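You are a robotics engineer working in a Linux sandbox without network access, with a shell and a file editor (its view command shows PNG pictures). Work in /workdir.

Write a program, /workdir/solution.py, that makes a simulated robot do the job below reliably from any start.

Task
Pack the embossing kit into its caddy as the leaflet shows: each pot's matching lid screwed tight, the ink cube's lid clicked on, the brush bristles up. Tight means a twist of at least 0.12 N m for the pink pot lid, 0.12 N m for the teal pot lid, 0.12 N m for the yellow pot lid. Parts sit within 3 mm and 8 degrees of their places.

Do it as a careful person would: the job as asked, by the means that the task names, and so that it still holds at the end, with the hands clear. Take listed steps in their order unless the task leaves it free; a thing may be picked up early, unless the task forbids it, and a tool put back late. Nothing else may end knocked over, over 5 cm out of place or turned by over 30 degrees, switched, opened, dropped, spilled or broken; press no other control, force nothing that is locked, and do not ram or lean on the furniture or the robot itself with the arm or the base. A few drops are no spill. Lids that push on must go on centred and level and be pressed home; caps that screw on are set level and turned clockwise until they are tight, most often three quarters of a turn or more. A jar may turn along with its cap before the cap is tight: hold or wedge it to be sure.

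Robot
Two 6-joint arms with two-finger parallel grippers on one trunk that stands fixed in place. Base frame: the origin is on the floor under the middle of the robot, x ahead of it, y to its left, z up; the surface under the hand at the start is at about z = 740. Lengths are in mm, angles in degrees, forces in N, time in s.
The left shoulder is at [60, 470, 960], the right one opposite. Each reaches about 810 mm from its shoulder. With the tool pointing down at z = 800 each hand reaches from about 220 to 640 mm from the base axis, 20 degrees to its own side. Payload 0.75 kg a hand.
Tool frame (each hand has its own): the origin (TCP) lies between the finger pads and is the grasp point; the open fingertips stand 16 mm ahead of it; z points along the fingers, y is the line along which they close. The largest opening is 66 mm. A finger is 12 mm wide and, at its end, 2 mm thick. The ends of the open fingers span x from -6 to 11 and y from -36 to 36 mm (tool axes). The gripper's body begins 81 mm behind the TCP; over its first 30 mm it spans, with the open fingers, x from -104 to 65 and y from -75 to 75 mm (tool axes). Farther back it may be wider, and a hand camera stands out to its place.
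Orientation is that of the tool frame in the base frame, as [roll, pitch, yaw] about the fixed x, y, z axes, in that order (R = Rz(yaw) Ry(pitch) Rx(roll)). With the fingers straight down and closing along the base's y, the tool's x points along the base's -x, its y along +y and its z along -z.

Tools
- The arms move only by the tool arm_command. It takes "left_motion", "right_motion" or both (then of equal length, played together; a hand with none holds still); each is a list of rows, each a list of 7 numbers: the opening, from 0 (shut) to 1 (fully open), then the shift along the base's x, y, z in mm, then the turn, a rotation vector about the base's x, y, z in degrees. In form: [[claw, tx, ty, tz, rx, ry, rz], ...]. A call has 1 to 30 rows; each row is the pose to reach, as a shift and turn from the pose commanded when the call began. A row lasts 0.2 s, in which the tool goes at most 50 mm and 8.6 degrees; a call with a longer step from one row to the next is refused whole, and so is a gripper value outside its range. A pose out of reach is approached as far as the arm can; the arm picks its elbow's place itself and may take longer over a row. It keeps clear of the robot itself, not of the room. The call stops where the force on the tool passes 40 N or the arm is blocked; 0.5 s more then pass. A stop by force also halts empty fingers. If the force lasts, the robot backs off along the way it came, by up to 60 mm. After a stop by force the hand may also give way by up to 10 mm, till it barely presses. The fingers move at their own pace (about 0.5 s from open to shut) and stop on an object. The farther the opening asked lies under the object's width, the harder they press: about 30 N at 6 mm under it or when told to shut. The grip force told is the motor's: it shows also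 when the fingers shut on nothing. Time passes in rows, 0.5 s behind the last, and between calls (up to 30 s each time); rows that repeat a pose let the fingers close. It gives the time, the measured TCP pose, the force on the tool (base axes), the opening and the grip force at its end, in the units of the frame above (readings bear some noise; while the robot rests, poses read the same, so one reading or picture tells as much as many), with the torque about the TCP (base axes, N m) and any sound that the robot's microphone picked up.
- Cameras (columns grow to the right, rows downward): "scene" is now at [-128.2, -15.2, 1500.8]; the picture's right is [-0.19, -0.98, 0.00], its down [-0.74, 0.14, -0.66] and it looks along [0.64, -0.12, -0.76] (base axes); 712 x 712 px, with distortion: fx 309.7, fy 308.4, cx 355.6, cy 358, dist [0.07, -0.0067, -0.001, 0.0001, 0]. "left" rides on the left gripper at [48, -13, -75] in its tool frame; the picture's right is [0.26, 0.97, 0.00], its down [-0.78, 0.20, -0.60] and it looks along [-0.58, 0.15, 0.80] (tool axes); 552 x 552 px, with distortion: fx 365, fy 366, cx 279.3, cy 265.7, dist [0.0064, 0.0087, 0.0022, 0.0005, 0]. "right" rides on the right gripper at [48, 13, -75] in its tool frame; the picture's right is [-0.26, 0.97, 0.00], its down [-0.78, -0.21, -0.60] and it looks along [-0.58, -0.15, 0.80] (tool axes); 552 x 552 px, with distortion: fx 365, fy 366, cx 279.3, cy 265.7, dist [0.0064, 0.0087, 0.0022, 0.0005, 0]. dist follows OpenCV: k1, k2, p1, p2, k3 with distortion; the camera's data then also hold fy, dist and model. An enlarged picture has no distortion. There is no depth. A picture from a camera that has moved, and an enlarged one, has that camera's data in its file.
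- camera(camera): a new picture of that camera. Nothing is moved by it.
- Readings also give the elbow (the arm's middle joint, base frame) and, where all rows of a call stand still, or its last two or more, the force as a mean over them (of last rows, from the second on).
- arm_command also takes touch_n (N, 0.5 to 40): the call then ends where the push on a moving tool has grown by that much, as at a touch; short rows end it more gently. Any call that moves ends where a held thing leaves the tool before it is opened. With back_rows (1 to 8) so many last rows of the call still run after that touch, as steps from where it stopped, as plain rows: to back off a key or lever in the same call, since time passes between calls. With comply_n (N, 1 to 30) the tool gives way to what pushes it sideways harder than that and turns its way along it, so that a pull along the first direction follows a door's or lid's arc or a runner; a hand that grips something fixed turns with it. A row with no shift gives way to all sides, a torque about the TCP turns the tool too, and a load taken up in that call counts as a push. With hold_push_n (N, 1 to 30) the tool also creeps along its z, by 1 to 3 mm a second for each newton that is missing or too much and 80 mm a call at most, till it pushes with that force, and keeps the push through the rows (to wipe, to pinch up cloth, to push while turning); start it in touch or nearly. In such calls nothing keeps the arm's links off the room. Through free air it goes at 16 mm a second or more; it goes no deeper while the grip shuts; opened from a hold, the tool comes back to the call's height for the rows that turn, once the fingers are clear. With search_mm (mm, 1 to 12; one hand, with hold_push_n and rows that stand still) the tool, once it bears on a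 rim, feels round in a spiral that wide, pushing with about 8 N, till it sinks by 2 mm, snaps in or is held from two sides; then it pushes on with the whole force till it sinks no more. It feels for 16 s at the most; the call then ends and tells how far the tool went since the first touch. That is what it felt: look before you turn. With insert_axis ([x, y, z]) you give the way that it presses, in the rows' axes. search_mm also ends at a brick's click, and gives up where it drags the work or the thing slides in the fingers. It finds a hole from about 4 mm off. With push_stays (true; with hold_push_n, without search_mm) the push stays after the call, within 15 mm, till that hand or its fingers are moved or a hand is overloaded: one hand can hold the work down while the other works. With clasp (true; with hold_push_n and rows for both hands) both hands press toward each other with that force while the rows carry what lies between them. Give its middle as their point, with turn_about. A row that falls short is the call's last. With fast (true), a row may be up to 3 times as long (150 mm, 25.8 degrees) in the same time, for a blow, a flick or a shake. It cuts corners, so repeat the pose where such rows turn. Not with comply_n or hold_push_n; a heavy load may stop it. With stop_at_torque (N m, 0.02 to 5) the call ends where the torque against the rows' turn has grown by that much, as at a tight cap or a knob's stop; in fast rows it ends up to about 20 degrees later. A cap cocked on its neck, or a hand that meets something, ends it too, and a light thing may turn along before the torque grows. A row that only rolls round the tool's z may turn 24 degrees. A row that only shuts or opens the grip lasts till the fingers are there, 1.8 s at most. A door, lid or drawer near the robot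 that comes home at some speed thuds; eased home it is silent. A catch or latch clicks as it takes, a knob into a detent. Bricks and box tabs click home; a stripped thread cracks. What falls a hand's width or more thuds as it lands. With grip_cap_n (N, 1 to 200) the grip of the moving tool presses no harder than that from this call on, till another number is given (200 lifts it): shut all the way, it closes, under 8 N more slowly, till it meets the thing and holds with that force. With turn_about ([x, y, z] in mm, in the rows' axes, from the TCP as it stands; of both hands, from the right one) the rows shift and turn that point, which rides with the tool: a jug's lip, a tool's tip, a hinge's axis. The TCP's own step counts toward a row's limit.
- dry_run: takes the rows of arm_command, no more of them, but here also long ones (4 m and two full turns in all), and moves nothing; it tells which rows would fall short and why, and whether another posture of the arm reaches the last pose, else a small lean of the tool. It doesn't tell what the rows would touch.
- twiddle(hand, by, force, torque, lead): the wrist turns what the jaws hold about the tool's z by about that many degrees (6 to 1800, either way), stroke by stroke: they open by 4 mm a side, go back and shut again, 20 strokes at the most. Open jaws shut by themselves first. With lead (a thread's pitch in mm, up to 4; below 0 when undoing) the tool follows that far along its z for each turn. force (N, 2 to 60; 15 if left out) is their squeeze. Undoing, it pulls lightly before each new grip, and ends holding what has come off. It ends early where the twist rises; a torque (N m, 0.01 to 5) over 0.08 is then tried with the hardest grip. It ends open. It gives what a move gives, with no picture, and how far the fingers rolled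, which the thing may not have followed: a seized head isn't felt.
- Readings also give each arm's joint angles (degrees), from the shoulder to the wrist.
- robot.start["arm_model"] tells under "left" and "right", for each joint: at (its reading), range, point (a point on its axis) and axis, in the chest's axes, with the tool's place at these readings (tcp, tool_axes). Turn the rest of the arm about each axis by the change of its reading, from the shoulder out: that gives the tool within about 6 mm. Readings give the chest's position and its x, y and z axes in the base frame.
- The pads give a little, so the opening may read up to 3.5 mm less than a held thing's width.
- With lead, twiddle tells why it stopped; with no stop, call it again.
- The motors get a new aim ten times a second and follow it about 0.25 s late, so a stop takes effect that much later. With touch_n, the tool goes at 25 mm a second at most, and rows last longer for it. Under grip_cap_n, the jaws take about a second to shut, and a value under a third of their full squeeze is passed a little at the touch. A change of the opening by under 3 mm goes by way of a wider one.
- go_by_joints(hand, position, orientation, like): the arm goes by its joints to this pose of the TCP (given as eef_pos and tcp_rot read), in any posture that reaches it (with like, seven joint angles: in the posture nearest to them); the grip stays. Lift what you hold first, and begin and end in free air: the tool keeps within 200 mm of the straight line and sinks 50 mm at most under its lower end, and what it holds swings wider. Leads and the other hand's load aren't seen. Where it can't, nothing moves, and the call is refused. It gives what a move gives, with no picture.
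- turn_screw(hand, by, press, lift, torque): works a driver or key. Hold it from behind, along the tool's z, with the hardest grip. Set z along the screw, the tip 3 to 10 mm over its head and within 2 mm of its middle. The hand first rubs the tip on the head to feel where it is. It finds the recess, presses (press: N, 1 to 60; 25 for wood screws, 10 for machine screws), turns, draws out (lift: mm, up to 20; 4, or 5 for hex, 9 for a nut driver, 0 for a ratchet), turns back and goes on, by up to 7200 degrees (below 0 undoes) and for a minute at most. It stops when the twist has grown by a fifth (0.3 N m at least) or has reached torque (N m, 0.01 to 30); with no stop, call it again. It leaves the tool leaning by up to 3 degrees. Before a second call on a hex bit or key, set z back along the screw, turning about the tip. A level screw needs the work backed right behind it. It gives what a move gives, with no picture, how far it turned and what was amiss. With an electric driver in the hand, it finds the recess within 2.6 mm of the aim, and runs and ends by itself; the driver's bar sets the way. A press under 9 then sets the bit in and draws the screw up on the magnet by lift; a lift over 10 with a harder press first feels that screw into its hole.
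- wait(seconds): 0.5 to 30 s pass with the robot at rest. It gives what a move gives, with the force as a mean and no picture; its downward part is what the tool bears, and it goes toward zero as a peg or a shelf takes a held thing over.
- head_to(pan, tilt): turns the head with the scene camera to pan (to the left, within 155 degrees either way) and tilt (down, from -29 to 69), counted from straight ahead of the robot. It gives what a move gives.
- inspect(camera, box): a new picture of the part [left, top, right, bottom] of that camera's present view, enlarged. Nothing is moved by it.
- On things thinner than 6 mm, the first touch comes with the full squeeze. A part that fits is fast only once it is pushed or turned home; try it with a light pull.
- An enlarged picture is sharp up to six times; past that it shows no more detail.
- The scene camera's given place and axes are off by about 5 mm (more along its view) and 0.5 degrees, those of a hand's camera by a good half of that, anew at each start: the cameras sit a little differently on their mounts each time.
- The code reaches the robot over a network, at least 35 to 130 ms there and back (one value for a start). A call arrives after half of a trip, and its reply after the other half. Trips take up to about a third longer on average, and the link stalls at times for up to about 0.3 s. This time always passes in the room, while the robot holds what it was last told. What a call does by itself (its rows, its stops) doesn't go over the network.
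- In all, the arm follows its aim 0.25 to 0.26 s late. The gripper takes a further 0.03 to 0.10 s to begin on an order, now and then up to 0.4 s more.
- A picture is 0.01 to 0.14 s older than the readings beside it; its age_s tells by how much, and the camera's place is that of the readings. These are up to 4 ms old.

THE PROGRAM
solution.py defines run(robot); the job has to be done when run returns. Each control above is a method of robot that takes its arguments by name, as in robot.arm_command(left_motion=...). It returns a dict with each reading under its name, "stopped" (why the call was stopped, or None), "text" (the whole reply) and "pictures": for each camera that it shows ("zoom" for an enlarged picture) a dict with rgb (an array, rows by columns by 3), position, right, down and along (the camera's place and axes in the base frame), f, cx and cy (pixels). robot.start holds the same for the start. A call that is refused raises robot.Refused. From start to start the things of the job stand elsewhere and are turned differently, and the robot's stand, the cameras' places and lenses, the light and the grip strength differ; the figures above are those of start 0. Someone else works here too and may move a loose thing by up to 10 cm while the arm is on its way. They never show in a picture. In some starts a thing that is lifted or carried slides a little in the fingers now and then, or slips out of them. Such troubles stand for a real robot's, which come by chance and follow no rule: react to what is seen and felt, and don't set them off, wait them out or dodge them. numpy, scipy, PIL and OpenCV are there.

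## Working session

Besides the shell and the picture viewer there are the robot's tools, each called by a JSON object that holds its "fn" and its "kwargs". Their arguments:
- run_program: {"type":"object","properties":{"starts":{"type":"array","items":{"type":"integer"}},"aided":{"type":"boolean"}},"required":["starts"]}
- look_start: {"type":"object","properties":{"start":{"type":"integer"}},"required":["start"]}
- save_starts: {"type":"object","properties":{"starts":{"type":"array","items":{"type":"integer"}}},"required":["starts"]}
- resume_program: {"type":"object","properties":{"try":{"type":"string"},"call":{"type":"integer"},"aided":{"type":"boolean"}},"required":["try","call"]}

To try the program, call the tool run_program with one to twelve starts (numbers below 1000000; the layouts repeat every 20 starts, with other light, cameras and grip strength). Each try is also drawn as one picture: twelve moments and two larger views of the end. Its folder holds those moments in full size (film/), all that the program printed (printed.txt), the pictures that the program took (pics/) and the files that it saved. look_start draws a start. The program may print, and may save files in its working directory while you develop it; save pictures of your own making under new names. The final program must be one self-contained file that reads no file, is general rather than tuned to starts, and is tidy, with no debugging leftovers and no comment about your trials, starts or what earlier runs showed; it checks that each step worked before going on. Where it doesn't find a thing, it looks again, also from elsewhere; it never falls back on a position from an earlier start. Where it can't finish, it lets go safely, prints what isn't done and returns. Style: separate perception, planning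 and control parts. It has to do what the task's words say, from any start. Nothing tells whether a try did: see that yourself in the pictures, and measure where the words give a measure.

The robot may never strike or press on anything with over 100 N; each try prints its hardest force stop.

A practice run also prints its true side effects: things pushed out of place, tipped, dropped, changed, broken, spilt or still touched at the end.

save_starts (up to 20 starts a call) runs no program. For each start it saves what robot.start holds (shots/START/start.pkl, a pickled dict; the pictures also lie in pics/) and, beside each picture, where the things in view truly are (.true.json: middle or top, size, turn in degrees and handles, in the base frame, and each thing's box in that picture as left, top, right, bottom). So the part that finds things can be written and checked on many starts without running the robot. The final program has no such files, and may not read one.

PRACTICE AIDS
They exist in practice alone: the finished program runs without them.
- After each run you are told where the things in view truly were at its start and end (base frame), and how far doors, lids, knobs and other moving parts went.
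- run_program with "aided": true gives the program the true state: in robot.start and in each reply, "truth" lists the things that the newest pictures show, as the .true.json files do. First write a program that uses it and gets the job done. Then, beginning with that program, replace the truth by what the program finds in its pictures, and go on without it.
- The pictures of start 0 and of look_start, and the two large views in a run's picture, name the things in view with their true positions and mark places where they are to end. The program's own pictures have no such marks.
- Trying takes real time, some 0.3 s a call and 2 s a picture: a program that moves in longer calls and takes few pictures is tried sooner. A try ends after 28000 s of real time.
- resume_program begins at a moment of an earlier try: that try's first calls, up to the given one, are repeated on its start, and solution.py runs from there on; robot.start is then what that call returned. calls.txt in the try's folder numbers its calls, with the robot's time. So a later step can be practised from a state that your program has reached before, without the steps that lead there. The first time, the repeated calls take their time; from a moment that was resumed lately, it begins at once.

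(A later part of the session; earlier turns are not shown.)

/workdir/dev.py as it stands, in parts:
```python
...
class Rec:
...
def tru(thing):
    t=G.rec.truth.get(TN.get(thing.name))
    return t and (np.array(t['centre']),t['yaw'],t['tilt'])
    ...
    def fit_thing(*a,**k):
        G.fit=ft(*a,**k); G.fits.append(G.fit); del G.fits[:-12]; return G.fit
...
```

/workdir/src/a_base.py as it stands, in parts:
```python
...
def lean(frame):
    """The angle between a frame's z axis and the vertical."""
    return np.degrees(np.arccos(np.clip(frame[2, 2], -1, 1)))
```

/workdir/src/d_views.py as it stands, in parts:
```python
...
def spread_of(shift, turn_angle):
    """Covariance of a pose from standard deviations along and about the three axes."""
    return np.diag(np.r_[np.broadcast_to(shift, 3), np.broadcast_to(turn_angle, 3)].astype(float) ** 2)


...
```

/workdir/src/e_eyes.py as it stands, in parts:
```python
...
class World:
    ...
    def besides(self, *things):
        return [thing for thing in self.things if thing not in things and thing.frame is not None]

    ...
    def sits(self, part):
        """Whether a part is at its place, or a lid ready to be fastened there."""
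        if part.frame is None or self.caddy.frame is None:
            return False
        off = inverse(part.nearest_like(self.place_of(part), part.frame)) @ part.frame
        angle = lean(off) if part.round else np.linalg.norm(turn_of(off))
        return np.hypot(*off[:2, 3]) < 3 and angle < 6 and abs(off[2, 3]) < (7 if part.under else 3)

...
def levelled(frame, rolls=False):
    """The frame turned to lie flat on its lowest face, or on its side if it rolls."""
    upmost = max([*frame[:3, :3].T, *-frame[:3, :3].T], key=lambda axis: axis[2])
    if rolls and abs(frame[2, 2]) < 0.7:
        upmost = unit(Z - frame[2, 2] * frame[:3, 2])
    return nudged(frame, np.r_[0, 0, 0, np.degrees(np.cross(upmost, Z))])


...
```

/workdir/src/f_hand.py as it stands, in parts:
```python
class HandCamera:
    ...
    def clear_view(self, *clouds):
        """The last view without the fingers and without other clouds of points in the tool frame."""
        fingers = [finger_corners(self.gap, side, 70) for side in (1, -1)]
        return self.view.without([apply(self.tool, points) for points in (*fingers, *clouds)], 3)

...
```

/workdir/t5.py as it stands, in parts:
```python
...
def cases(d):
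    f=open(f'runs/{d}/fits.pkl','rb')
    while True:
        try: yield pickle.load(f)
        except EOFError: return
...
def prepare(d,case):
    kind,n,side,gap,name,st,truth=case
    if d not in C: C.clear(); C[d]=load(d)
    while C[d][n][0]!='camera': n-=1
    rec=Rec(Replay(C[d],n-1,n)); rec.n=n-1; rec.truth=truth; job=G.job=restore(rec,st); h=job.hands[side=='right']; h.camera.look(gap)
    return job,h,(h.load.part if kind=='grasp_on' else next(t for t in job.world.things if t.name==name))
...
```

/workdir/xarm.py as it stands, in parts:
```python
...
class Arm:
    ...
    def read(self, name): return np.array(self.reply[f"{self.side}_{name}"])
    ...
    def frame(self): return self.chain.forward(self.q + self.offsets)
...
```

```bash
cd /workdir && cat dev.py && cat sm.sh lg.sh ed.py
```

```text
# ======== development harness (not part of the final program)
import pickle, time as _time, traceback, base64
np.set_printoptions(precision=2,suppress=True,linewidth=220)
TN={'caddy':'kit caddy','board':'embossing kit project board','leaflet':'embossing kit leaflet','basket':'shirt basket','brush stand':'brush stand','brush':'dusting brush','ink cube':'mini ink cube','ink cube lid':'ink cube lid'}
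for _c in POWDERS: TN[_c+' pot']=_c+' powder pot'; TN[_c+' lid']=_c+' pot lid'
class G: FITS=None; rec=None; depth=0; LOG=None; job=None; save=True; hook=None; stop_steps=None; resume=None
def log(*a): print(f'[{G.rec.n:4d} {G.rec.clock:6.1f}]'+'  '*G.depth,*a,file=G.LOG,flush=True)
class Rec:
    def __init__(s,robot):
        s.r=robot; s.start=robot.start; s.Refused=robot.Refused; s.n=0; s.truth={}; s.f=open('rec.pkl','wb') if G.save else None; s.clock=0; G.rec=s; s.note('start',{},robot.start)
    def note(s,name,kw,r):
        for t in r.get('truth',[]): s.truth[t['name']]=t
        s.clock=r.get('clock',s.clock)
        if s.f:
            d=dict(r); d['pictures']={k:dict(p,rgb=None) for k,p in r.get('pictures',{}).items()}
            pickle.dump((name,kw,d),s.f); s.f.flush()
        extra=[l for l in r['text'].split('\n') if not l.startswith(('stops so','clock','left_','right_','chest','head','left joints','right joints'))]
        if name not in('camera','inspect','start') and extra: log('>>',extra)
    def __getattr__(s,name):
        def call(**kw):
            s.n+=1
            try: r=getattr(s.r,name)(**kw)
            except s.Refused as e:
                if s.f: pickle.dump((name,kw,{'refused':str(e),'pictures':{}}),s.f)
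                raise
            s.note(name,kw,r); return r
        return call
def tru(thing):
    t=G.rec.truth.get(TN.get(thing.name))
    return t and (np.array(t['centre']),t['yaw'],t['tilt'])
def in_caddy(thing):
    t,c=tru(thing),tru(G.job.world.caddy)
    if not t or not c: return None
    return turn(-Z*c[1])@(t[0]-c[0])
def err(thing,frame=None):
    frame=thing.frame if frame is None else frame
    if frame is None: return 'None'
    t=tru(thing); s=f'at {frame[:3,3].round(1)} lean {lean(frame):.1f}'
    if not t: return s
    if thing is G.job.world.caddy or G.job.world.caddy.frame is None: return s+f' yaw {np.degrees(np.arctan2(frame[1,0],frame[0,0])):.1f} TRUE {t}'
    return s+f' ERR {(apply(inverse(G.job.world.caddy.frame),frame[:3,3])-in_caddy(thing)).round(1)} tilt {t[2]}'
def show(v):
    if isinstance(v,Thing): return v.name
    if isinstance(v,Hold): return f'Hold({v.part.name},{v.reach.model.side},pitch {np.degrees(np.arctan2(v.grasp[2,0],-v.grasp[2,2])):.0f},cost {v.cost:.1f})'
    if isinstance(v,Stroke): return f'Stroke({v.reach.model.side} pitch {np.degrees(np.arctan2(v.tools[-1][2,0],-v.tools[-1][2,2])):.0f} angle {STRIDE*(len(v.tools)-1)})'
    if isinstance(v,Hand): return v.arm.side
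    if isinstance(v,np.ndarray): return f'<{v[:3,3].round(1)} lean {lean(v):.0f}>' if v.shape==(4,4) else str(v.round(2)) if v.size<8 else f'array{v.shape}'
    if isinstance(v,float): return f'{v:.3f}'
    if isinstance(v,(tuple,list)): return '('+', '.join(map(show,v[:4]))+')'
    return str(v)[:40]
def trace(cls,name,after=None,quiet=False):
    f=getattr(cls,name)
    def g(self,*a,**k):
        if not quiet: log(name,getattr(self,'side',show(self) if isinstance(self,Hand) else ''),*map(show,a))
        G.depth+=1; t=_time.process_time()
        try: r=f(self,*a,**k)
        except Setback as e:
            if not hasattr(e,'told'): e.told=1; log('!!',name,e)
            raise
        finally: G.depth-=1
        if after: log('  =',name,after(self,r,*a),f'({_time.process_time()-t:.1f}s)')
        if G.hook: G.hook(name,self,r,*a)
        return r
    setattr(cls,name,g)
def state(job):
    return dict(things={t.name:(t.frame,{k:v for k,v in vars(t).items() if k in('fastened','turned','heights')}) for t in job.world.things},head=(job.head.wide.frame,job.head.gain),
        hands=[(h.arm.model.errors,h.arm.command,h.arm.opening,h.arm.anchored,h.camera.gains,h.calibrated,h.origin,h.load and (h.load.part.name,h.load.grasp)) for h in job.hands],
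        replies=[dict(h.arm.reply,pictures={}) for h in job.hands],
        start={k:({c:dict(p,rgb=p['rgb'].shape) for c,p in v.items()} if k=='pictures' else v) for k,v in job.robot.start.items()})
def restore(robot,st):
    now=robot.start
    robot.start=dict(st['start'],pictures={c:dict(p,rgb=np.full(p['rgb'],100,'u1')) for c,p in st['start']['pictures'].items()})
    job=Job(robot); named={t.name:t for t in job.world.things}
    for n,(f,d) in st['things'].items(): named[n].frame=f; vars(named[n]).update(d); 'loose' in d and vars(named[n]).update(fastened=bool(named[n].under) and not d['loose'])
    for p in job.world.parts:
        if not isinstance(p.heights,dict): p.heights={}
    job.head.wide.frame,job.head.gain=st['head']
    for h,s in zip(job.hands,st['hands']):
        h.arm.model.errors,h.arm.command,h.arm.opening,h.arm.anchored,h.camera.gains,h.calibrated,h.origin,l=s; h.arm.reply=now
        h.load=l and Hold(named[l[0]],h.reach,l[1])
    for h,r in zip(job.hands,st.get('replies',[])): h.arm.reply=r
    return job
def instrument():
    global fit_thing
    ft=fit_thing
    def fit_thing(*a,**k):
        G.fit=ft(*a,**k); G.fits.append(G.fit); del G.fits[:-12]; return G.fit
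    G.fits=[]
    fq=lambda f:f'sup {f.support:.2f} like {f.likeness:.2f} shown {f.shown:.2f} doubt {f.doubt:.2f}'
    for n in('carry','carry_on','fasten','hunt'): trace(Job,n)
    for n in('calibrate','pick','put','hover','click_on','run_down','tighten','put_back'): trace(Hand,n)
    trace(Hand,'go',lambda s,r,q:f'{s.arm.side} q {q.round(0)} miss {(s.arm.joints-q).round(2)}',True)
    trace(Hand,'come_down',lambda s,r,g,*a:f'miss {step_between(g,s.arm.tool).round(1)}',True)
    trace(Arm,'grip',lambda s,r,o:f'gap {s.gap} force {s.reading("gripper_force")}',True)
    trace(Hand,'let_go',lambda s,r,p:f'true {tru(p)} in caddy {in_caddy(p)}'+(f' rel {(tru(p.under)[1]-tru(p)[1])%360} turned {p.turned}' if p.under and tru(p) else ''),True)
    trace(Arm,'twist',lambda s,r,*a:f'{r}',True)
    trace(Arm,'home_in',lambda s,r,g,p,t:f'miss {(apply(s.tool,p)-apply(g,p)).round(2)}',True)
    trace(Arm,'lower',lambda s,r,g,p,*a:f'{a} left {r:.1f} miss {(apply(s.tool,p)-apply(g,p)).round(2)} turn {step_between(g,s.tool)[3:].round(1)} F {s.reading("ft_force")}',True)
    trace(Arm,'press',lambda s,r,p,f,*a:f'{f:.1f} at {apply(s.tool,p).round(1)} F {s.reading("ft_force")} M {s.reading("moment")} q {s.joints.round(0)}',True)
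    trace(HandCamera,'measure',lambda s,r,t,*a:f'{t.name} {fq(G.fit)} {err(t)}',True)
    trace(HandCamera,'grasp_on',lambda s,r,l:f'change {step_between(inverse(l.grasp),inverse(r)).round(1)} sup {[round(float(f.support),2) for f in G.fits[-7:]]} {err(l.part,s.tool@inverse(r))}',True)
    trace(HandCamera,'calibrate',lambda s,r:f'{r} {fq(G.fit)} errors {s.model.errors.round(1)} worst {np.abs(s.misses()).max() if s.sightings else 0:.1f}',True)
    trace(HeadCamera,'survey',lambda s,r:''.join(f'\n{"":20}{t.name:13} {"sits" if t in s.world.parts and s.world.sits(t) else "    "} {err(t)}' for t in [s.world.caddy,s.world.stand,*s.world.parts]),True)
    def keep(name):
        f=getattr(HandCamera,name)
        def g(self,*a):
            if G.FITS: pickle.dump((name,G.rec.n,self.model.side,self.gap,getattr(a[0],'name',None),state(G.job),dict(G.rec.truth)),G.FITS); G.FITS.flush()
            return f(self,*a)
        setattr(HandCamera,name,g)
    keep('measure'); keep('grasp_on')
    step=Job.step
    def step2(self):
        if G.save: pickle.dump(state(self),open(f'state_{G.rec.n}.pkl','wb'))
        if G.stop_steps is not None:
            G.stop_steps-=1
            if G.stop_steps<0: return False
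        log('STEP'); return step(self)
    Job.step=step2
def run(robot):
    G.LOG=G.LOG or open('log.txt','w'); G.FITS=open('fits.pkl','wb'); instrument(); rec=Rec(robot)
    try:
        G.job=restore(rec,pickle.loads(base64.b64decode(G.resume))) if G.resume else Job(rec)
        G.job.run()
    except Exception:
        log(traceback.format_exc()); print(traceback.format_exc()[-700:])
    print('calls',rec.n,'clock',rec.clock,'cpu',round(_time.process_time()))
#!/bin/bash
# sm.sh try : short summary
grep -E "run_down|tighten|let_go.*rel|twist True|!!|>>|pick |hunt|put_back|Trace" runs/$1/log.txt | sed -E 's/^\[ *([0-9]+) +[0-9.]+\] */\1 /; s/\(0\.[0-9]s\)//; s/array//g; s/  +/ /g; s/\[ /[/g; s/in caddy \[[^]]*\]//; s/= let_go true//' | cut -c1-130
#!/bin/bash
# lg.sh try from to [extra exclude pattern]
awk -v a=$2 -v b=$3 '/^\[/{n=substr($0,2,4)+0} n>=a&&n<=b' runs/$1/log.txt | grep -v -E "= go |^ {20}|= survey|${4:-XXXX}" | sed -E 's/^\[ *([0-9]+) +[0-9.]+\] */\1 /; s/\(0\.[0-9]s\)//; s/array//g; s/  +/ /g; s/\[ /[/g' | cut -c1-${W:-200}
def sub(f,a,b):
    f='src/'+f; s=open(f).read(); assert s.count(a)==1,(f,a,s.count(a)); open(f,'w').write(s.replace(a,b))
def cut(f,a,b,new):
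    f='src/'+f; s=open(f).read(); assert s.count(a)==1,(f,a,s.count(a)); i=s.index(a); j=len(s) if b is None else s.index(b,i+1); open(f,'w').write(s[:i]+new+s[j:])
```

```bash
cd /workdir; for f in t4.py t5.py t7.py t8.py t10.py replay.py; do echo "--- $f"; cat $f; done; ls runs/042_start56 | head -30; du -sh runs; df -h . | tail -1
```

```text
--- t4.py
"""t4.py [round] [start...] : first survey offline on the recorded first looks; 'round' redoes the large things"""
import os; os.environ['OMP_NUM_THREADS']='1'
exec(open('tl.py').read()); cv2.setNumThreads(1)
from multiprocessing import Pool
D={}
for d in sorted(glob.glob('runs/*/state_0.pkl')):
    d=d.split('/')[1]
    if int(d[:3])>=24 and len(glob.glob(f'runs/{d}/pics/000_scene.png')): D[d.split('start')[1]]=d
Q={}; _bf=best_fit
def best_fit(w,v,th,*a,**k):
    f=_bf(w,v,th,*a,**k)
    if f.quality>=Q.get(th.name,Fit(None)).quality: Q[th.name]=f
    return f
def setup(s,redo=False):
    R=load(D[s]); T={}
    for n,k,r in R[:14]:
        for t in r.get('truth',[]): T.setdefault(t['name'],t)
    if not T: T=setup(str(20+int(s)%20))[2]
    class Rb: start=R[0][2]
    w=World(); H=HeadCamera(Rb,w); P=[r['pictures']['zoom'] for n,k,r in R if n=='inspect']
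    H.picture=lambda *a: stitched(P[:1]) if len(a)==1 else stitched(P[1:4])
    c=f'/tmp/round{s}.pkl'
    if redo or not os.path.exists(c):
        H.look_round(); H.find_caddy(H.look_closely()); pickle.dump((H.wide.frame,H.gain,[t.frame for t in w.things]),open(c,'wb'))
    H.wide.frame,H.gain,fr=pickle.load(open(c,'rb'))
    for t,f in zip(w.things,fr): t.frame=f
    return w,H,T
def one(s):
    Q.clear()
    try: w,H,T=setup(s,'round' in sys.argv); t1=time.time(); H.survey()
    except Setback as e: return f'== {s} {e}'
    v=H.look_closely(); out=['== %s survey %.0fs'%(s,time.time()-t1)]
    ok=[th for th in w.parts if th.frame is not None and TN[th.name] in T]
    A=np.array([[1,T[TN[th.name]]['centre'][1]/300] for th in ok]); B=np.array([(th.frame[:3,3]-T[TN[th.name]]['centre'])[:2] for th in ok])
    co=least_squares(lambda c:(A@c.reshape(2,2)-B).ravel(),np.zeros(4),loss='soft_l1',f_scale=.5).x.reshape(2,2)
    off=lambda t:np.r_[np.array([1,t['centre'][1]/300])@co,0]
    for th in w.things[1:]:
        t=T.get(TN[th.name]); f=Q.get(th.name,Fit(None)); big=th in(w.leaflet,w.basket,w.board)
        if th.frame is None: out.append(f'{th.name} NOT FOUND sup {f.support:.2f} like {f.likeness:.2f} doubt {f.doubt:.2f}')
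        elif t:
            e=th.frame[:3,3]-t['centre']-off(t)
            if (np.linalg.norm(e[:2])>30 if big else f.quality<.66 or np.linalg.norm(e[:2+(th is not w.stand)])>2.5 or abs(t['tilt']-lean(th.frame))>3):
                out.append(f'{th.name} {e.round(1)} lean {lean(th.frame):.0f}/{t["tilt"]} sup {f.support:.2f} like {f.likeness:.2f} shown {f.shown:.2f} doubt {f.doubt:.2f}')
    im=canvas(v)
    for th in w.besides(w.platform): draw(v,th,th.frame,im,w.besides(th,w.board))
    cv2.imwrite(f'v/s{s}.png',im)
    pickle.dump({t.name:t.frame for t in w.things},open(f'/tmp/w{s}.pkl','wb'))
    row=[]
    for th in w.parts:
        u=np.clip(v.pixels(T[TN[th.name]]['centre']+off(T[TN[th.name]])).astype(int),52,np.array(v.rgb.shape[1::-1])-53); l,t,r,b=u[0]-52,u[1]-52,u[0]+52,u[1]+52
        c=View(dict(rgb=v.rgb[t:b,l:r],f=v.focal[0],cx=v.centre[0]-l,cy=v.centre[1]-t),v.frame); a=canvas(c,2); a0=a.copy()
        if th.frame is not None: draw(c,th,th.frame,a,w.besides(th,w.board),s=2)
        row.append(np.vstack([a0,a,cv2.resize(PAL[v.colours[t:b,l:r]],(208,104),interpolation=0)]))
    cv2.imwrite(f'v/r{s}.png',np.hstack(row))
    return '\n   '.join(out)
if __name__=='__main__':
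    with Pool(2) as p:
        for o in p.imap(one,[a for a in sys.argv[1:] if a.isdigit()] or sorted(D,key=int)): print(o,flush=True)
--- t5.py
"""t5.py [-a] try[:call]... : redo the recorded hand-camera fits with the present code; prints the poor ones (-a: all), draws them -> v/o.png"""
import os; os.environ['OMP_NUM_THREADS']='1'
exec(open('replay.py').read()); cv2.setNumThreads(1)
from multiprocessing import Pool
instrument(); G.LOG=open('/dev/null','w'); G.save=False
def cases(d):
    f=open(f'runs/{d}/fits.pkl','rb')
    while True:
        try: yield pickle.load(f)
        except EOFError: return
C={}
def prepare(d,case):
    kind,n,side,gap,name,st,truth=case
    if d not in C: C.clear(); C[d]=load(d)
    while C[d][n][0]!='camera': n-=1
    rec=Rec(Replay(C[d],n-1,n)); rec.n=n-1; rec.truth=truth; job=G.job=restore(rec,st); h=job.hands[side=='right']; h.camera.look(gap)
    return job,h,(h.load.part if kind=='grasp_on' else next(t for t in job.world.things if t.name==name))
def one(a):
    d,case=a; kind,n=case[:2]; job,h,th=prepare(d,case); cam=h.camera; t=tru(th); t0=time.time(); msg=''
    try:
        if kind=='measure': before=th.frame; cam.measure(th,h.load); frame=th.frame
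        else: before=cam.tool@inverse(h.load.grasp); frame=cam.tool@inverse(cam.grasp_on(h.load))
    except Setback as e: frame=before; msg='FAIL'
    e=frame[:3,3]-t[0]; s=1.2; im=canvas(cam.view,s); draw(cam.view,th,frame,im,s=s,r=14); cv2.putText(im,f'{d[:3]} {n}',(5,25),0,.8,(255,255,255),2)
    return d,n,kind,th.name,e,lean(frame)-t[2],f'{d} {n} {kind} {th.name} {msg} lean {lean(frame):.1f}/{t[2]} moved {np.linalg.norm(step_between(before,frame)[:3]):.1f} sup {[round(float(f.support),2) for f in G.fits[-(2 if kind=="measure" else 7):]]} {time.time()-t0:.1f}s',im
if __name__=='__main__':
    todo=[]
    for a in sys.argv[1:]:
        if a!='-a':
            d,_,c=a.partition(':'); todo+=[(d,k) for k in cases(d) if not c or str(k[1]) in c.split(',')]
    with Pool(2) as p: res=p.map(one,todo,8)
    ims=[]; E=[]
    for d,n,kind,name,e,dl,line,im in res:
        e=e-np.median([r[4] for r in res if r[0]==d],0)*(len(res)>9); E.append([*e,dl])
        if '-a' in sys.argv or 'FAIL' in line or np.linalg.norm(e)>3.3 or abs(dl)>3.6: print(e.round(1),line); ims.append(im)
    print(len(res),'fits; mean abs',np.minimum(np.abs(E),5).mean(0))
    ims=[cv2.resize(i,(480,480),interpolation=cv2.INTER_AREA) for i in ims[:12]]; n=min(len(ims),2 if len(ims)<5 else 3 if len(ims)<10 else 4)
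    while n and len(ims)%n: ims.append(ims[0]*0)
    if n: cv2.imwrite('v/o.png',np.vstack([np.hstack(ims[i:i+n]) for i in range(0,len(ims),n)]))
--- t7.py
"""t7.py [-v thing] try[:N,N]... : redo recorded surveys (from state_N) with the present code; prints wrong ones; crops -> v/o.png"""
import os; os.environ['OMP_NUM_THREADS']='1'
exec(open('replay.py').read()); cv2.setNumThreads(1)
from multiprocessing import Pool
G.LOG=open('/dev/null','w'); G.save=False
A=sys.argv[1:]; V=None
if A[0]=='-v': V=A[1]; A=A[2:]
C={}; Q={}; _bf=best_fit; _s=World.settle
def best_fit(w,v,th,*a,**k):
    f=_bf(w,v,th,*a,**k); Q[th.name]=f; return f
def st(self,th,f):
    raw=f.frame; f=_s(self,th,f)
    if th.name==V: print('   ',raw[:3,3],f'lean {lean(raw):.1f}',err(th,f.frame),f'sup {f.support:.2f} like {f.likeness:.2f} shown {f.shown:.2f} doubt {f.doubt:.2f} credit {f.credit:.2f} merit {f.merit:.2f}')
    return f
World.settle=st
def one(a):
    d,n=a
    if d not in C: C.clear(); C[d]=load(d)
    R=C[d]; state=pickle.load(open(f'runs/{d}/state_{n}.pkl','rb')); Q.clear()
    if any(h[-1] for h in state['hands']): return None
    k=next((i for i in range(n+1,min(n+15,len(R))) if R[i][0]=='inspect'),None)
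    if k is None: return None
    rec=Rec(Replay(R,k-1,k+2)); rec.n=k-1
    for _,_,r in R[:k]:
        for t in r.get('truth',[]): rec.truth[t['name']]=t
    job=G.job=restore(rec,state); w=job.world; v=job.head.look_closely(); job.head.look_closely=lambda:v; t0=time.time(); out=[]
    try: job.head.survey()
    except Setback as e: out.append(str(e))
    for p in w.parts:
        f=Q.get(p.name); c=in_caddy(p); ts=c is not None and np.linalg.norm((c-p.place)/[1,1,2])<3.5
        if p.frame is None or c is not None and np.linalg.norm(apply(inverse(w.caddy.frame),p.frame[:3,3])-c)>(2.8 if ts else 7) or ts!=w.sits(p) or f and f.quality<.6:
            out.append(f'{p.name} {"sits" if w.sits(p) else "NOT SITTING" if ts else ""} {err(p)} '+(f'sup {f.support:.2f} like {f.likeness:.2f} shown {f.shown:.2f} q {f.quality:.2f}' if f else ''))
    u=v.pixels(w.caddy.frame[:3,3]+Z*20).astype(int); l,t=np.maximum(u-150,0)
    c=View(dict(rgb=v.rgb[t:t+300,l:l+300],f=v.focal[0],cx=v.centre[0]-l,cy=v.centre[1]-t),v.frame); im=canvas(c,2)
    for p in w.besides(w.platform,w.board): draw(c,p,p.frame,im,w.besides(p,w.board),s=2)
    cv2.putText(im,f'{d[:3]} {n}',(5,25),0,.8,(255,255,255),2)
    return (f'{d} {n} {time.time()-t0:.0f}s: '+'\n      '.join(out) if out else ''),cv2.resize(im,(600,600))
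if __name__=='__main__':
    todo=[]
    for a in A:
        d,_,c=a.partition(':'); N=sorted(int(f.split('_')[-1][:-4]) for f in glob.glob(f'runs/{d}/state_*.pkl'))
        todo+=[(d,n) for n in N if n>0 and (not c or str(n) in c.split(',') or '-' in c and int(c.split('-')[0])<=n<=int(c.split('-')[1]))]
    with Pool(1 if V else 2) as p: res=[r for r in p.map(one,todo,4) if r]
    ims=[im for s,im in res if s or len(res)<5][:6]
    for s,_ in res:
        if s: print(s)
    print(len(res),'surveys'); n=min(len(ims),2 if len(ims)<5 else 3)
    while n and len(ims)%n: ims.append(ims[0]*0)
    if n: cv2.imwrite('v/o.png',np.vstack([np.hstack(ims[i:i+n]) for i in range(0,len(ims),n)]))
--- t8.py
"""t8.py try:call,call... : in-hand fits, raw crop + samples coloured by support -> v/a.png"""
import sys; A=sys.argv[1:]; sys.argv=['x']
exec(open('t5.py').read().split("if __name__")[0])
cols=[]
for a in A:
    d,_,c=a.partition(':')
    for k in cases(d):
        if str(k[1]) in c.split(',') and k[0]=='grasp_on':
            job,h,th=prepare(d,k); cam=h.camera; v=cam.clear_view()
            try: f=cam.tool@inverse(cam.grasp_on(h.load))
            except Setback: f=cam.tool@G.fits[-7].frame
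            print(d,k[1],[(round(float(x.support),2),round(float(x.likeness),2)) for x in G.fits[-7:]])
            e=th.edges(apply(inverse(f),v.eye)); _,miss,sure,vis=edge_equations(v,f,e,2); s=2
            raw=(255*(canvas(v,s)/255.)**.6).astype('u1'); im=raw.copy()
            for u,su,vi,w in zip(v.pixels(apply(f,e[:,:3])),sure,vis,e[:,12]):
                cv2.circle(im,tuple(((u+.5)*s).astype(int).tolist()),1+int(w>.25)+int(w>.8),(255,0,0) if not vi else (0,255,0) if su>.5 else (0,0,255),-1)
            u=np.clip((v.pixels(f[:3,3])*s).astype(int)-280,0,1104-560); cols.append(np.vstack([x[u[1]:u[1]+560,u[0]+40:u[0]+520] for x in(raw,im)]))
cv2.imwrite('v/a.png',np.hstack(cols))
--- t10.py
"""t10.py try a b side lidname : per call tip reading vs truth"""
import sys; A=sys.argv[1:]; sys.argv=['x']
exec(open('replay.py').read())
R=load(A[0]); a,b,side,name=int(A[1]),int(A[2]),A[3],A[4]
st=pickle.load(open(sorted(glob.glob(f'runs/{A[5] if len(A)>5 else A[0]}/state_*.pkl'),key=lambda f:int(f.split('_')[-1][:-4]))[-1],'rb'))
m=ArmModel(st['start'],side); m.errors=st['hands'][side=='right'][0]; T={}
for i,(n,k,r) in enumerate(R[:b+1]):
    for t in r.get('truth',[]): T[t['name']]=t
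    if i<a or f'{side}_tcp_rot' not in r: continue
    q=m.chain.solve(pose_read(r,side)); tool=m.tool(q); tip=apply(tool,[8.4,0,FINGERTIP]); L=T[name+' pot lid']; P=T[name+' powder pot']
    rad=unit(np.r_[(tip-m.chain.shoulder)[:2],0]); B=np.array([rad,np.cross(Z,rad),Z]) if i==a else B
    if i==a: t0,l0,c0=tip,np.array(L['centre']),np.array(T['kit caddy']['centre'])
    J=m.chain.slopes(q,np.zeros(3)); tau=np.degrees(J[:3]).T@r[f'{side}_ft_force']/1000+J[3:].T@r[f'{side}_moment']
    print(i,len(k.get(f'{side}_motion',[])),'tip',(B@(tip-t0)).round(1),'lid',(B@(L['centre']-l0)).round(),L['tilt'],int(L['yaw']),int(P['yaw']),'cad',(B@(T['kit caddy']['centre']-c0))[:2].round(),'ylev %.1f'%np.degrees(tool[2,1]),'q',q.round(1),'Fz',r[f'{side}_ft_force'][2])
--- replay.py
"""offline replay of a recorded try up to a call; then G.job is the program's state"""
exec(open('tl.py').read())
exec(compile(open('dev.py').read(),'dev.py','exec'))
class Done(BaseException): pass
class Replay:
    class Refused(Exception): pass
    def __init__(s,calls,first,last): s.calls=calls; s.n=first; s.last=last; s.start=next(c[2] for c in calls[first::-1] if 'left_tcp_rot' in c[2])
    def __getattr__(s,name):
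        def call(**kw):
            s.n+=1
            if s.n>s.last or s.n>=len(s.calls): raise Done()
            n,k,r=s.calls[s.n]
            while n!=name and n=='arm_command': s.n+=1; G.rec.n+=1; n,k,r=s.calls[s.n]
            if n!=name:
                if name=='arm_command': s.n-=1; G.rec.n-=1; return next(c[2] for c in s.calls[s.n::-1] if c[0] in('arm_command','start'))
                print('DIVERGED at',s.n,n,name); raise Done()
            if 'refused' in r: raise s.Refused(r['refused'])
            return r
        return call
_inst=False
def replay(d,last,first=None,out=None):
    """run from the last saved state at or before first (default: before last) up to call last"""
    global _inst
    if not _inst: instrument(); _inst=True
    calls=load(d); G.save=False; G.LOG=out or open('/dev/null','w'); G.depth=0
    ns=sorted(int(f.split('_')[-1][:-4]) for f in glob.glob(f'runs/{d}/state_*.pkl'))
    first=max(n for n in ns if n<=(last-1 if first is None else first))
    rec=Rec(Replay(calls,first,last)); rec.n=first
    for c in calls[:first+1]:
        for t in c[2].get('truth',[]): rec.truth[t['name']]=t
    G.job=restore(rec,pickle.load(open(f'runs/{d}/state_{first}.pkl','rb'))) if first else Job(rec)
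    try: G.job.run()
    except Done: pass
    return G.job
calls.txt
film
film.png
fits.pkl
log.txt
pics
printed.txt
rec.pkl
solution.py
state_0.pkl
state_118.pkl
state_156.pkl
state_190.pkl
state_225.pkl
state_286.pkl
state_30.pkl
state_308.pkl
state_356.pkl
state_390.pkl
state_451.pkl
state_499.pkl
state_539.pkl
state_56.pkl
state_619.pkl
state_626.pkl
state_681.pkl
state_688.pkl
state_722.pkl
state_757.pkl
state_776.pkl
1.3G	runs
/dev/vda        252G  3.3G   78G   4% /
```

```bash
cd /workdir && cat > t11.py <<'EOF'
"""t11.py try... : lid heights seen vs true thread angle, for several z priors"""
import sys; A=sys.argv[1:]; sys.argv=['x']
exec(open('t5.py').read().split("if __name__")[0])
def one(a):
    d,k=a; out=[]
    job,h,th=prepare(d,k); w=job.world; cam=h.camera
    if not w.sits(th): return None
    view=cam.clear_view(); start,others=levelled(th.frame),w.besides(th,w.board)
    for sz,rep in((1,1),(3,1),(3,2),(8,1)):
        s=start
        for _ in range(rep):
            fit=max((fit_thing(view,th,s,others,8,spread_of([5,5,sz],[.2,.2,2]),width=wd) for wd in(4,10)),key=lambda f:f.support); s=levelled(fit.frame)
        out.append(fit.frame[2,3])
    return d,k[1],th.name,h.arm.side,180-lean(cam.tool),th.turned,(tru(th.under)[1]-tru(th)[1])%360,np.array(out),fit.support
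todo=[(d,k) for d in A for k in cases(d) if k[0]=='measure' and k[4] in('pink lid','teal lid','yellow lid')]
with Pool(2) as p: res=[r for r in p.map(one,todo,8) if r]
last=None
for d,n,name,side,tilt,turned,rel,z,sup in res:
    if last!=(d,name): last=(d,name); r0=rel; tot=0; z0=z; print(d,name)
    tot+=(rel-r0+20)%360-20; r0=rel
    print(f'  {n} {side} tilt {tilt:.0f} turned {turned} true {tot:.0f} sunk {tot/120:.2f} err',(z0-z-tot/120).round(2),f'sup {sup:.2f}')
EOF
python t11.py 042_start56 042_start50
```

```text
042_start56 pink lid
  234 right tilt 0 turned 0 true 0 sunk 0.00 err [0. 0. 0. 0.] sup 0.93
  250 right tilt 0 turned 270 true 263 sunk 2.19 err [-0.72 -0.15 -0.06 -0.06] sup 0.92
  264 right tilt 0 turned 450 true 432 sunk 3.60 err [-0.56  0.04  0.14  0.13] sup 0.92
  277 right tilt 1 turned 540 true 436 sunk 3.63 err [-0.16  0.06  0.09  0.09] sup 0.92
  293 right tilt 0 turned 630 true 437 sunk 3.64 err [ 0.26 -0.01 -0.05 -0.04] sup 0.92
  308 right tilt 0 turned 720 true 437 sunk 3.64 err [-0.22 -0.26 -0.33 -0.26] sup 0.93
  315 right tilt 19 turned 720 true 437 sunk 3.64 err [-0.1  -0.22 -0.24 -0.24] sup 0.84
  330 right tilt 19 turned 720 true 446 sunk 3.72 err [-0.24 -0.15 -0.14 -0.14] sup 0.83
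  344 right tilt 19 turned 720 true 450 sunk 3.75 err [-0.28 -0.18 -0.18 -0.17] sup 0.87
042_start56 teal lid
  397 right tilt 0 turned 0 true 0 sunk 0.00 err [0. 0. 0. 0.] sup 0.85
  415 right tilt 0 turned 270 true 265 sunk 2.21 err [-0.6  -0.08 -0.05  0.01] sup 0.90
  435 right tilt 0 turned 450 true 433 sunk 3.61 err [-0.6  -0.21 -0.14 -0.15] sup 0.91
  451 right tilt 0 turned 540 true 436 sunk 3.63 err [-0.31 -0.18 -0.17 -0.15] sup 0.87
  458 right tilt 19 turned 540 true 436 sunk 3.63 err [-0.37 -0.38 -0.39 -0.38] sup 0.83
  473 right tilt 19 turned 540 true 450 sunk 3.75 err [-0.6  -0.64 -0.65 -0.64] sup 0.84
  487 right tilt 19 turned 540 true 449 sunk 3.74 err [-0.35 -0.29 -0.29 -0.28] sup 0.84
042_start56 yellow lid
  548 right tilt 0 turned 0 true 0 sunk 0.00 err [0. 0. 0. 0.] sup 0.93
  567 right tilt 0 turned 270 true 263 sunk 2.19 err [-0.5   0.01  0.1   0.09] sup 0.93
  585 right tilt 0 turned 450 true 428 sunk 3.57 err [-0.48 -0.09 -0.02 -0.03] sup 0.90
  602 right tilt 0 turned 540 true 432 sunk 3.60 err [0.01 0.11 0.13 0.13] sup 0.92
  626 right tilt 0 turned 630 true 434 sunk 3.62 err [-0.05  0.06  0.08  0.08] sup 0.93
  633 right tilt 19 turned 630 true 434 sunk 3.62 err [-0.12 -0.08 -0.08 -0.08] sup 0.92
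  649 right tilt 19 turned 630 true 450 sunk 3.75 err [-0.18 -0.24 -0.25 -0.25] sup 0.89
  667 right tilt 19 turned 630 true 450 sunk 3.75 err [-0.26 -0.35 -0.37 -0.36] sup 0.88
042_start50 pink lid
  218 left tilt 10 turned 0 true 0 sunk 0.00 err [0. 0. 0. 0.] sup 0.95
  232 left tilt 9 turned 78 true 77 sunk 0.64 err [-0.36 -0.05 -0.   -0.  ] sup 0.94
  245 left tilt 10 turned 156 true 154 sunk 1.28 err [-0.4   0.    0.07  0.07] sup 0.92
  257 left tilt 10 turned 234 true 231 sunk 1.93 err [-0.48 -0.09 -0.04 -0.03] sup 0.94
  269 left tilt 10 turned 312 true 307 sunk 2.56 err [-0.57 -0.17 -0.11 -0.12] sup 0.95
  280 left tilt 10 turned 390 true 384 sunk 3.20 err [-0.55 -0.12 -0.07 -0.06] sup 0.91
  290 left tilt 10 turned 468 true 431 sunk 3.59 err [-0.32  0.1   0.15  0.15] sup 0.94
  303 left tilt 10 turned 546 true 435 sunk 3.62 err [-0.37 -0.14 -0.11 -0.1 ] sup 0.95
  315 left tilt 10 turned 624 true 441 sunk 3.67 err [-0.38 -0.14 -0.1  -0.1 ] sup 0.93
  321 left tilt 26 turned 624 true 441 sunk 3.67 err [-0.28 -0.33 -0.34 -0.34] sup 0.87
  335 left tilt 26 turned 624 true 450 sunk 3.75 err [-0.29 -0.05 -0.04 -0.01] sup 0.90
  349 left tilt 26 turned 624 true 450 sunk 3.75 err [-0.55 -0.37 -0.35 -0.35] sup 0.89
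042_start50 teal lid
  401 left tilt 20 turned 0 true 0 sunk 0.00 err [0. 0. 0. 0.] sup 0.89
  414 left tilt 20 turned 60 true 59 sunk 0.49 err [-0.11  0.11  0.14  0.13] sup 0.90
  428 left tilt 20 turned 120 true 118 sunk 0.98 err [-0.21  0.    0.03  0.03] sup 0.91
  443 left tilt 20 turned 180 true 178 sunk 1.48 err [-0.52 -0.35 -0.33 -0.33] sup 0.91
  456 left tilt 20 turned 240 true 236 sunk 1.97 err [-0.52 -0.28 -0.22 -0.24] sup 0.88
  471 left tilt 20 turned 300 true 295 sunk 2.46 err [-0.38 -0.13 -0.04 -0.1 ] sup 0.85
  485 left tilt 20 turned 360 true 354 sunk 2.95 err [-0.48 -0.27 -0.22 -0.24] sup 0.91
  501 left tilt 20 turned 420 true 414 sunk 3.45 err [-0.42 -0.15 -0.11 -0.12] sup 0.88
  515 left tilt 19 turned 480 true 432 sunk 3.60 err [-0.48 -0.35 -0.31 -0.33] sup 0.90
  529 left tilt 19 turned 540 true 434 sunk 3.62 err [-0.29 -0.12 -0.08 -0.09] sup 0.92
  544 left tilt 20 turned 600 true 434 sunk 3.62 err [-0.18 -0.04 -0.02 -0.02] sup 0.89
  552 left tilt 25 turned 600 true 434 sunk 3.62 err [-0.19 -0.08 -0.06 -0.07] sup 0.91
  568 left tilt 26 turned 600 true 450 sunk 3.75 err [-0.25 -0.12 -0.09 -0.1 ] sup 0.89
  582 left tilt 26 turned 600 true 450 sunk 3.75 err [-0.02  0.17  0.2   0.19] sup 0.86
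042_start50 yellow lid
  639 right tilt 20 turned 0 true 0 sunk 0.00 err [0. 0. 0. 0.] sup 0.94
  650 right tilt 19 turned 60 true 59 sunk 0.49 err [-0.44 -0.32 -0.26 -0.3 ] sup 0.92
  662 right tilt 19 turned 120 true 116 sunk 0.97 err [-0.37 -0.11 -0.02 -0.07] sup 0.93
  675 right tilt 19 turned 180 true 174 sunk 1.45 err [-0.37 -0.11 -0.02 -0.07] sup 0.95
  687 right tilt 19 turned 240 true 231 sunk 1.93 err [-0.45 -0.22 -0.14 -0.19] sup 0.94
  698 right tilt 19 turned 300 true 286 sunk 2.38 err [-0.36 -0.09 -0.01 -0.05] sup 0.92
  709 right tilt 19 turned 360 true 344 sunk 2.87 err [-0.41 -0.17 -0.09 -0.14] sup 0.94
  721 right tilt 19 turned 420 true 402 sunk 3.35 err [-0.27  0.03  0.13  0.08] sup 0.92
  732 right tilt 19 turned 480 true 431 sunk 3.59 err [-0.51 -0.39 -0.32 -0.37] sup 0.91
  744 right tilt 20 turned 540 true 433 sunk 3.61 err [-0.45 -0.31 -0.24 -0.29] sup 0.93
  755 right tilt 19 turned 600 true 432 sunk 3.60 err [-0.66 -0.61 -0.57 -0.61] sup 0.92
  763 right tilt 25 turned 600 true 432 sunk 3.60 err [0.16 0.11 0.15 0.11] sup 0.90
  777 right tilt 25 turned 600 true 449 sunk 3.74 err [-0.24 -0.19 -0.12 -0.19] sup 0.89
  789 right tilt 25 turned 600 true 450 sunk 3.75 err [-0.52 -0.46 -0.41 -0.45] sup 0.85
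```

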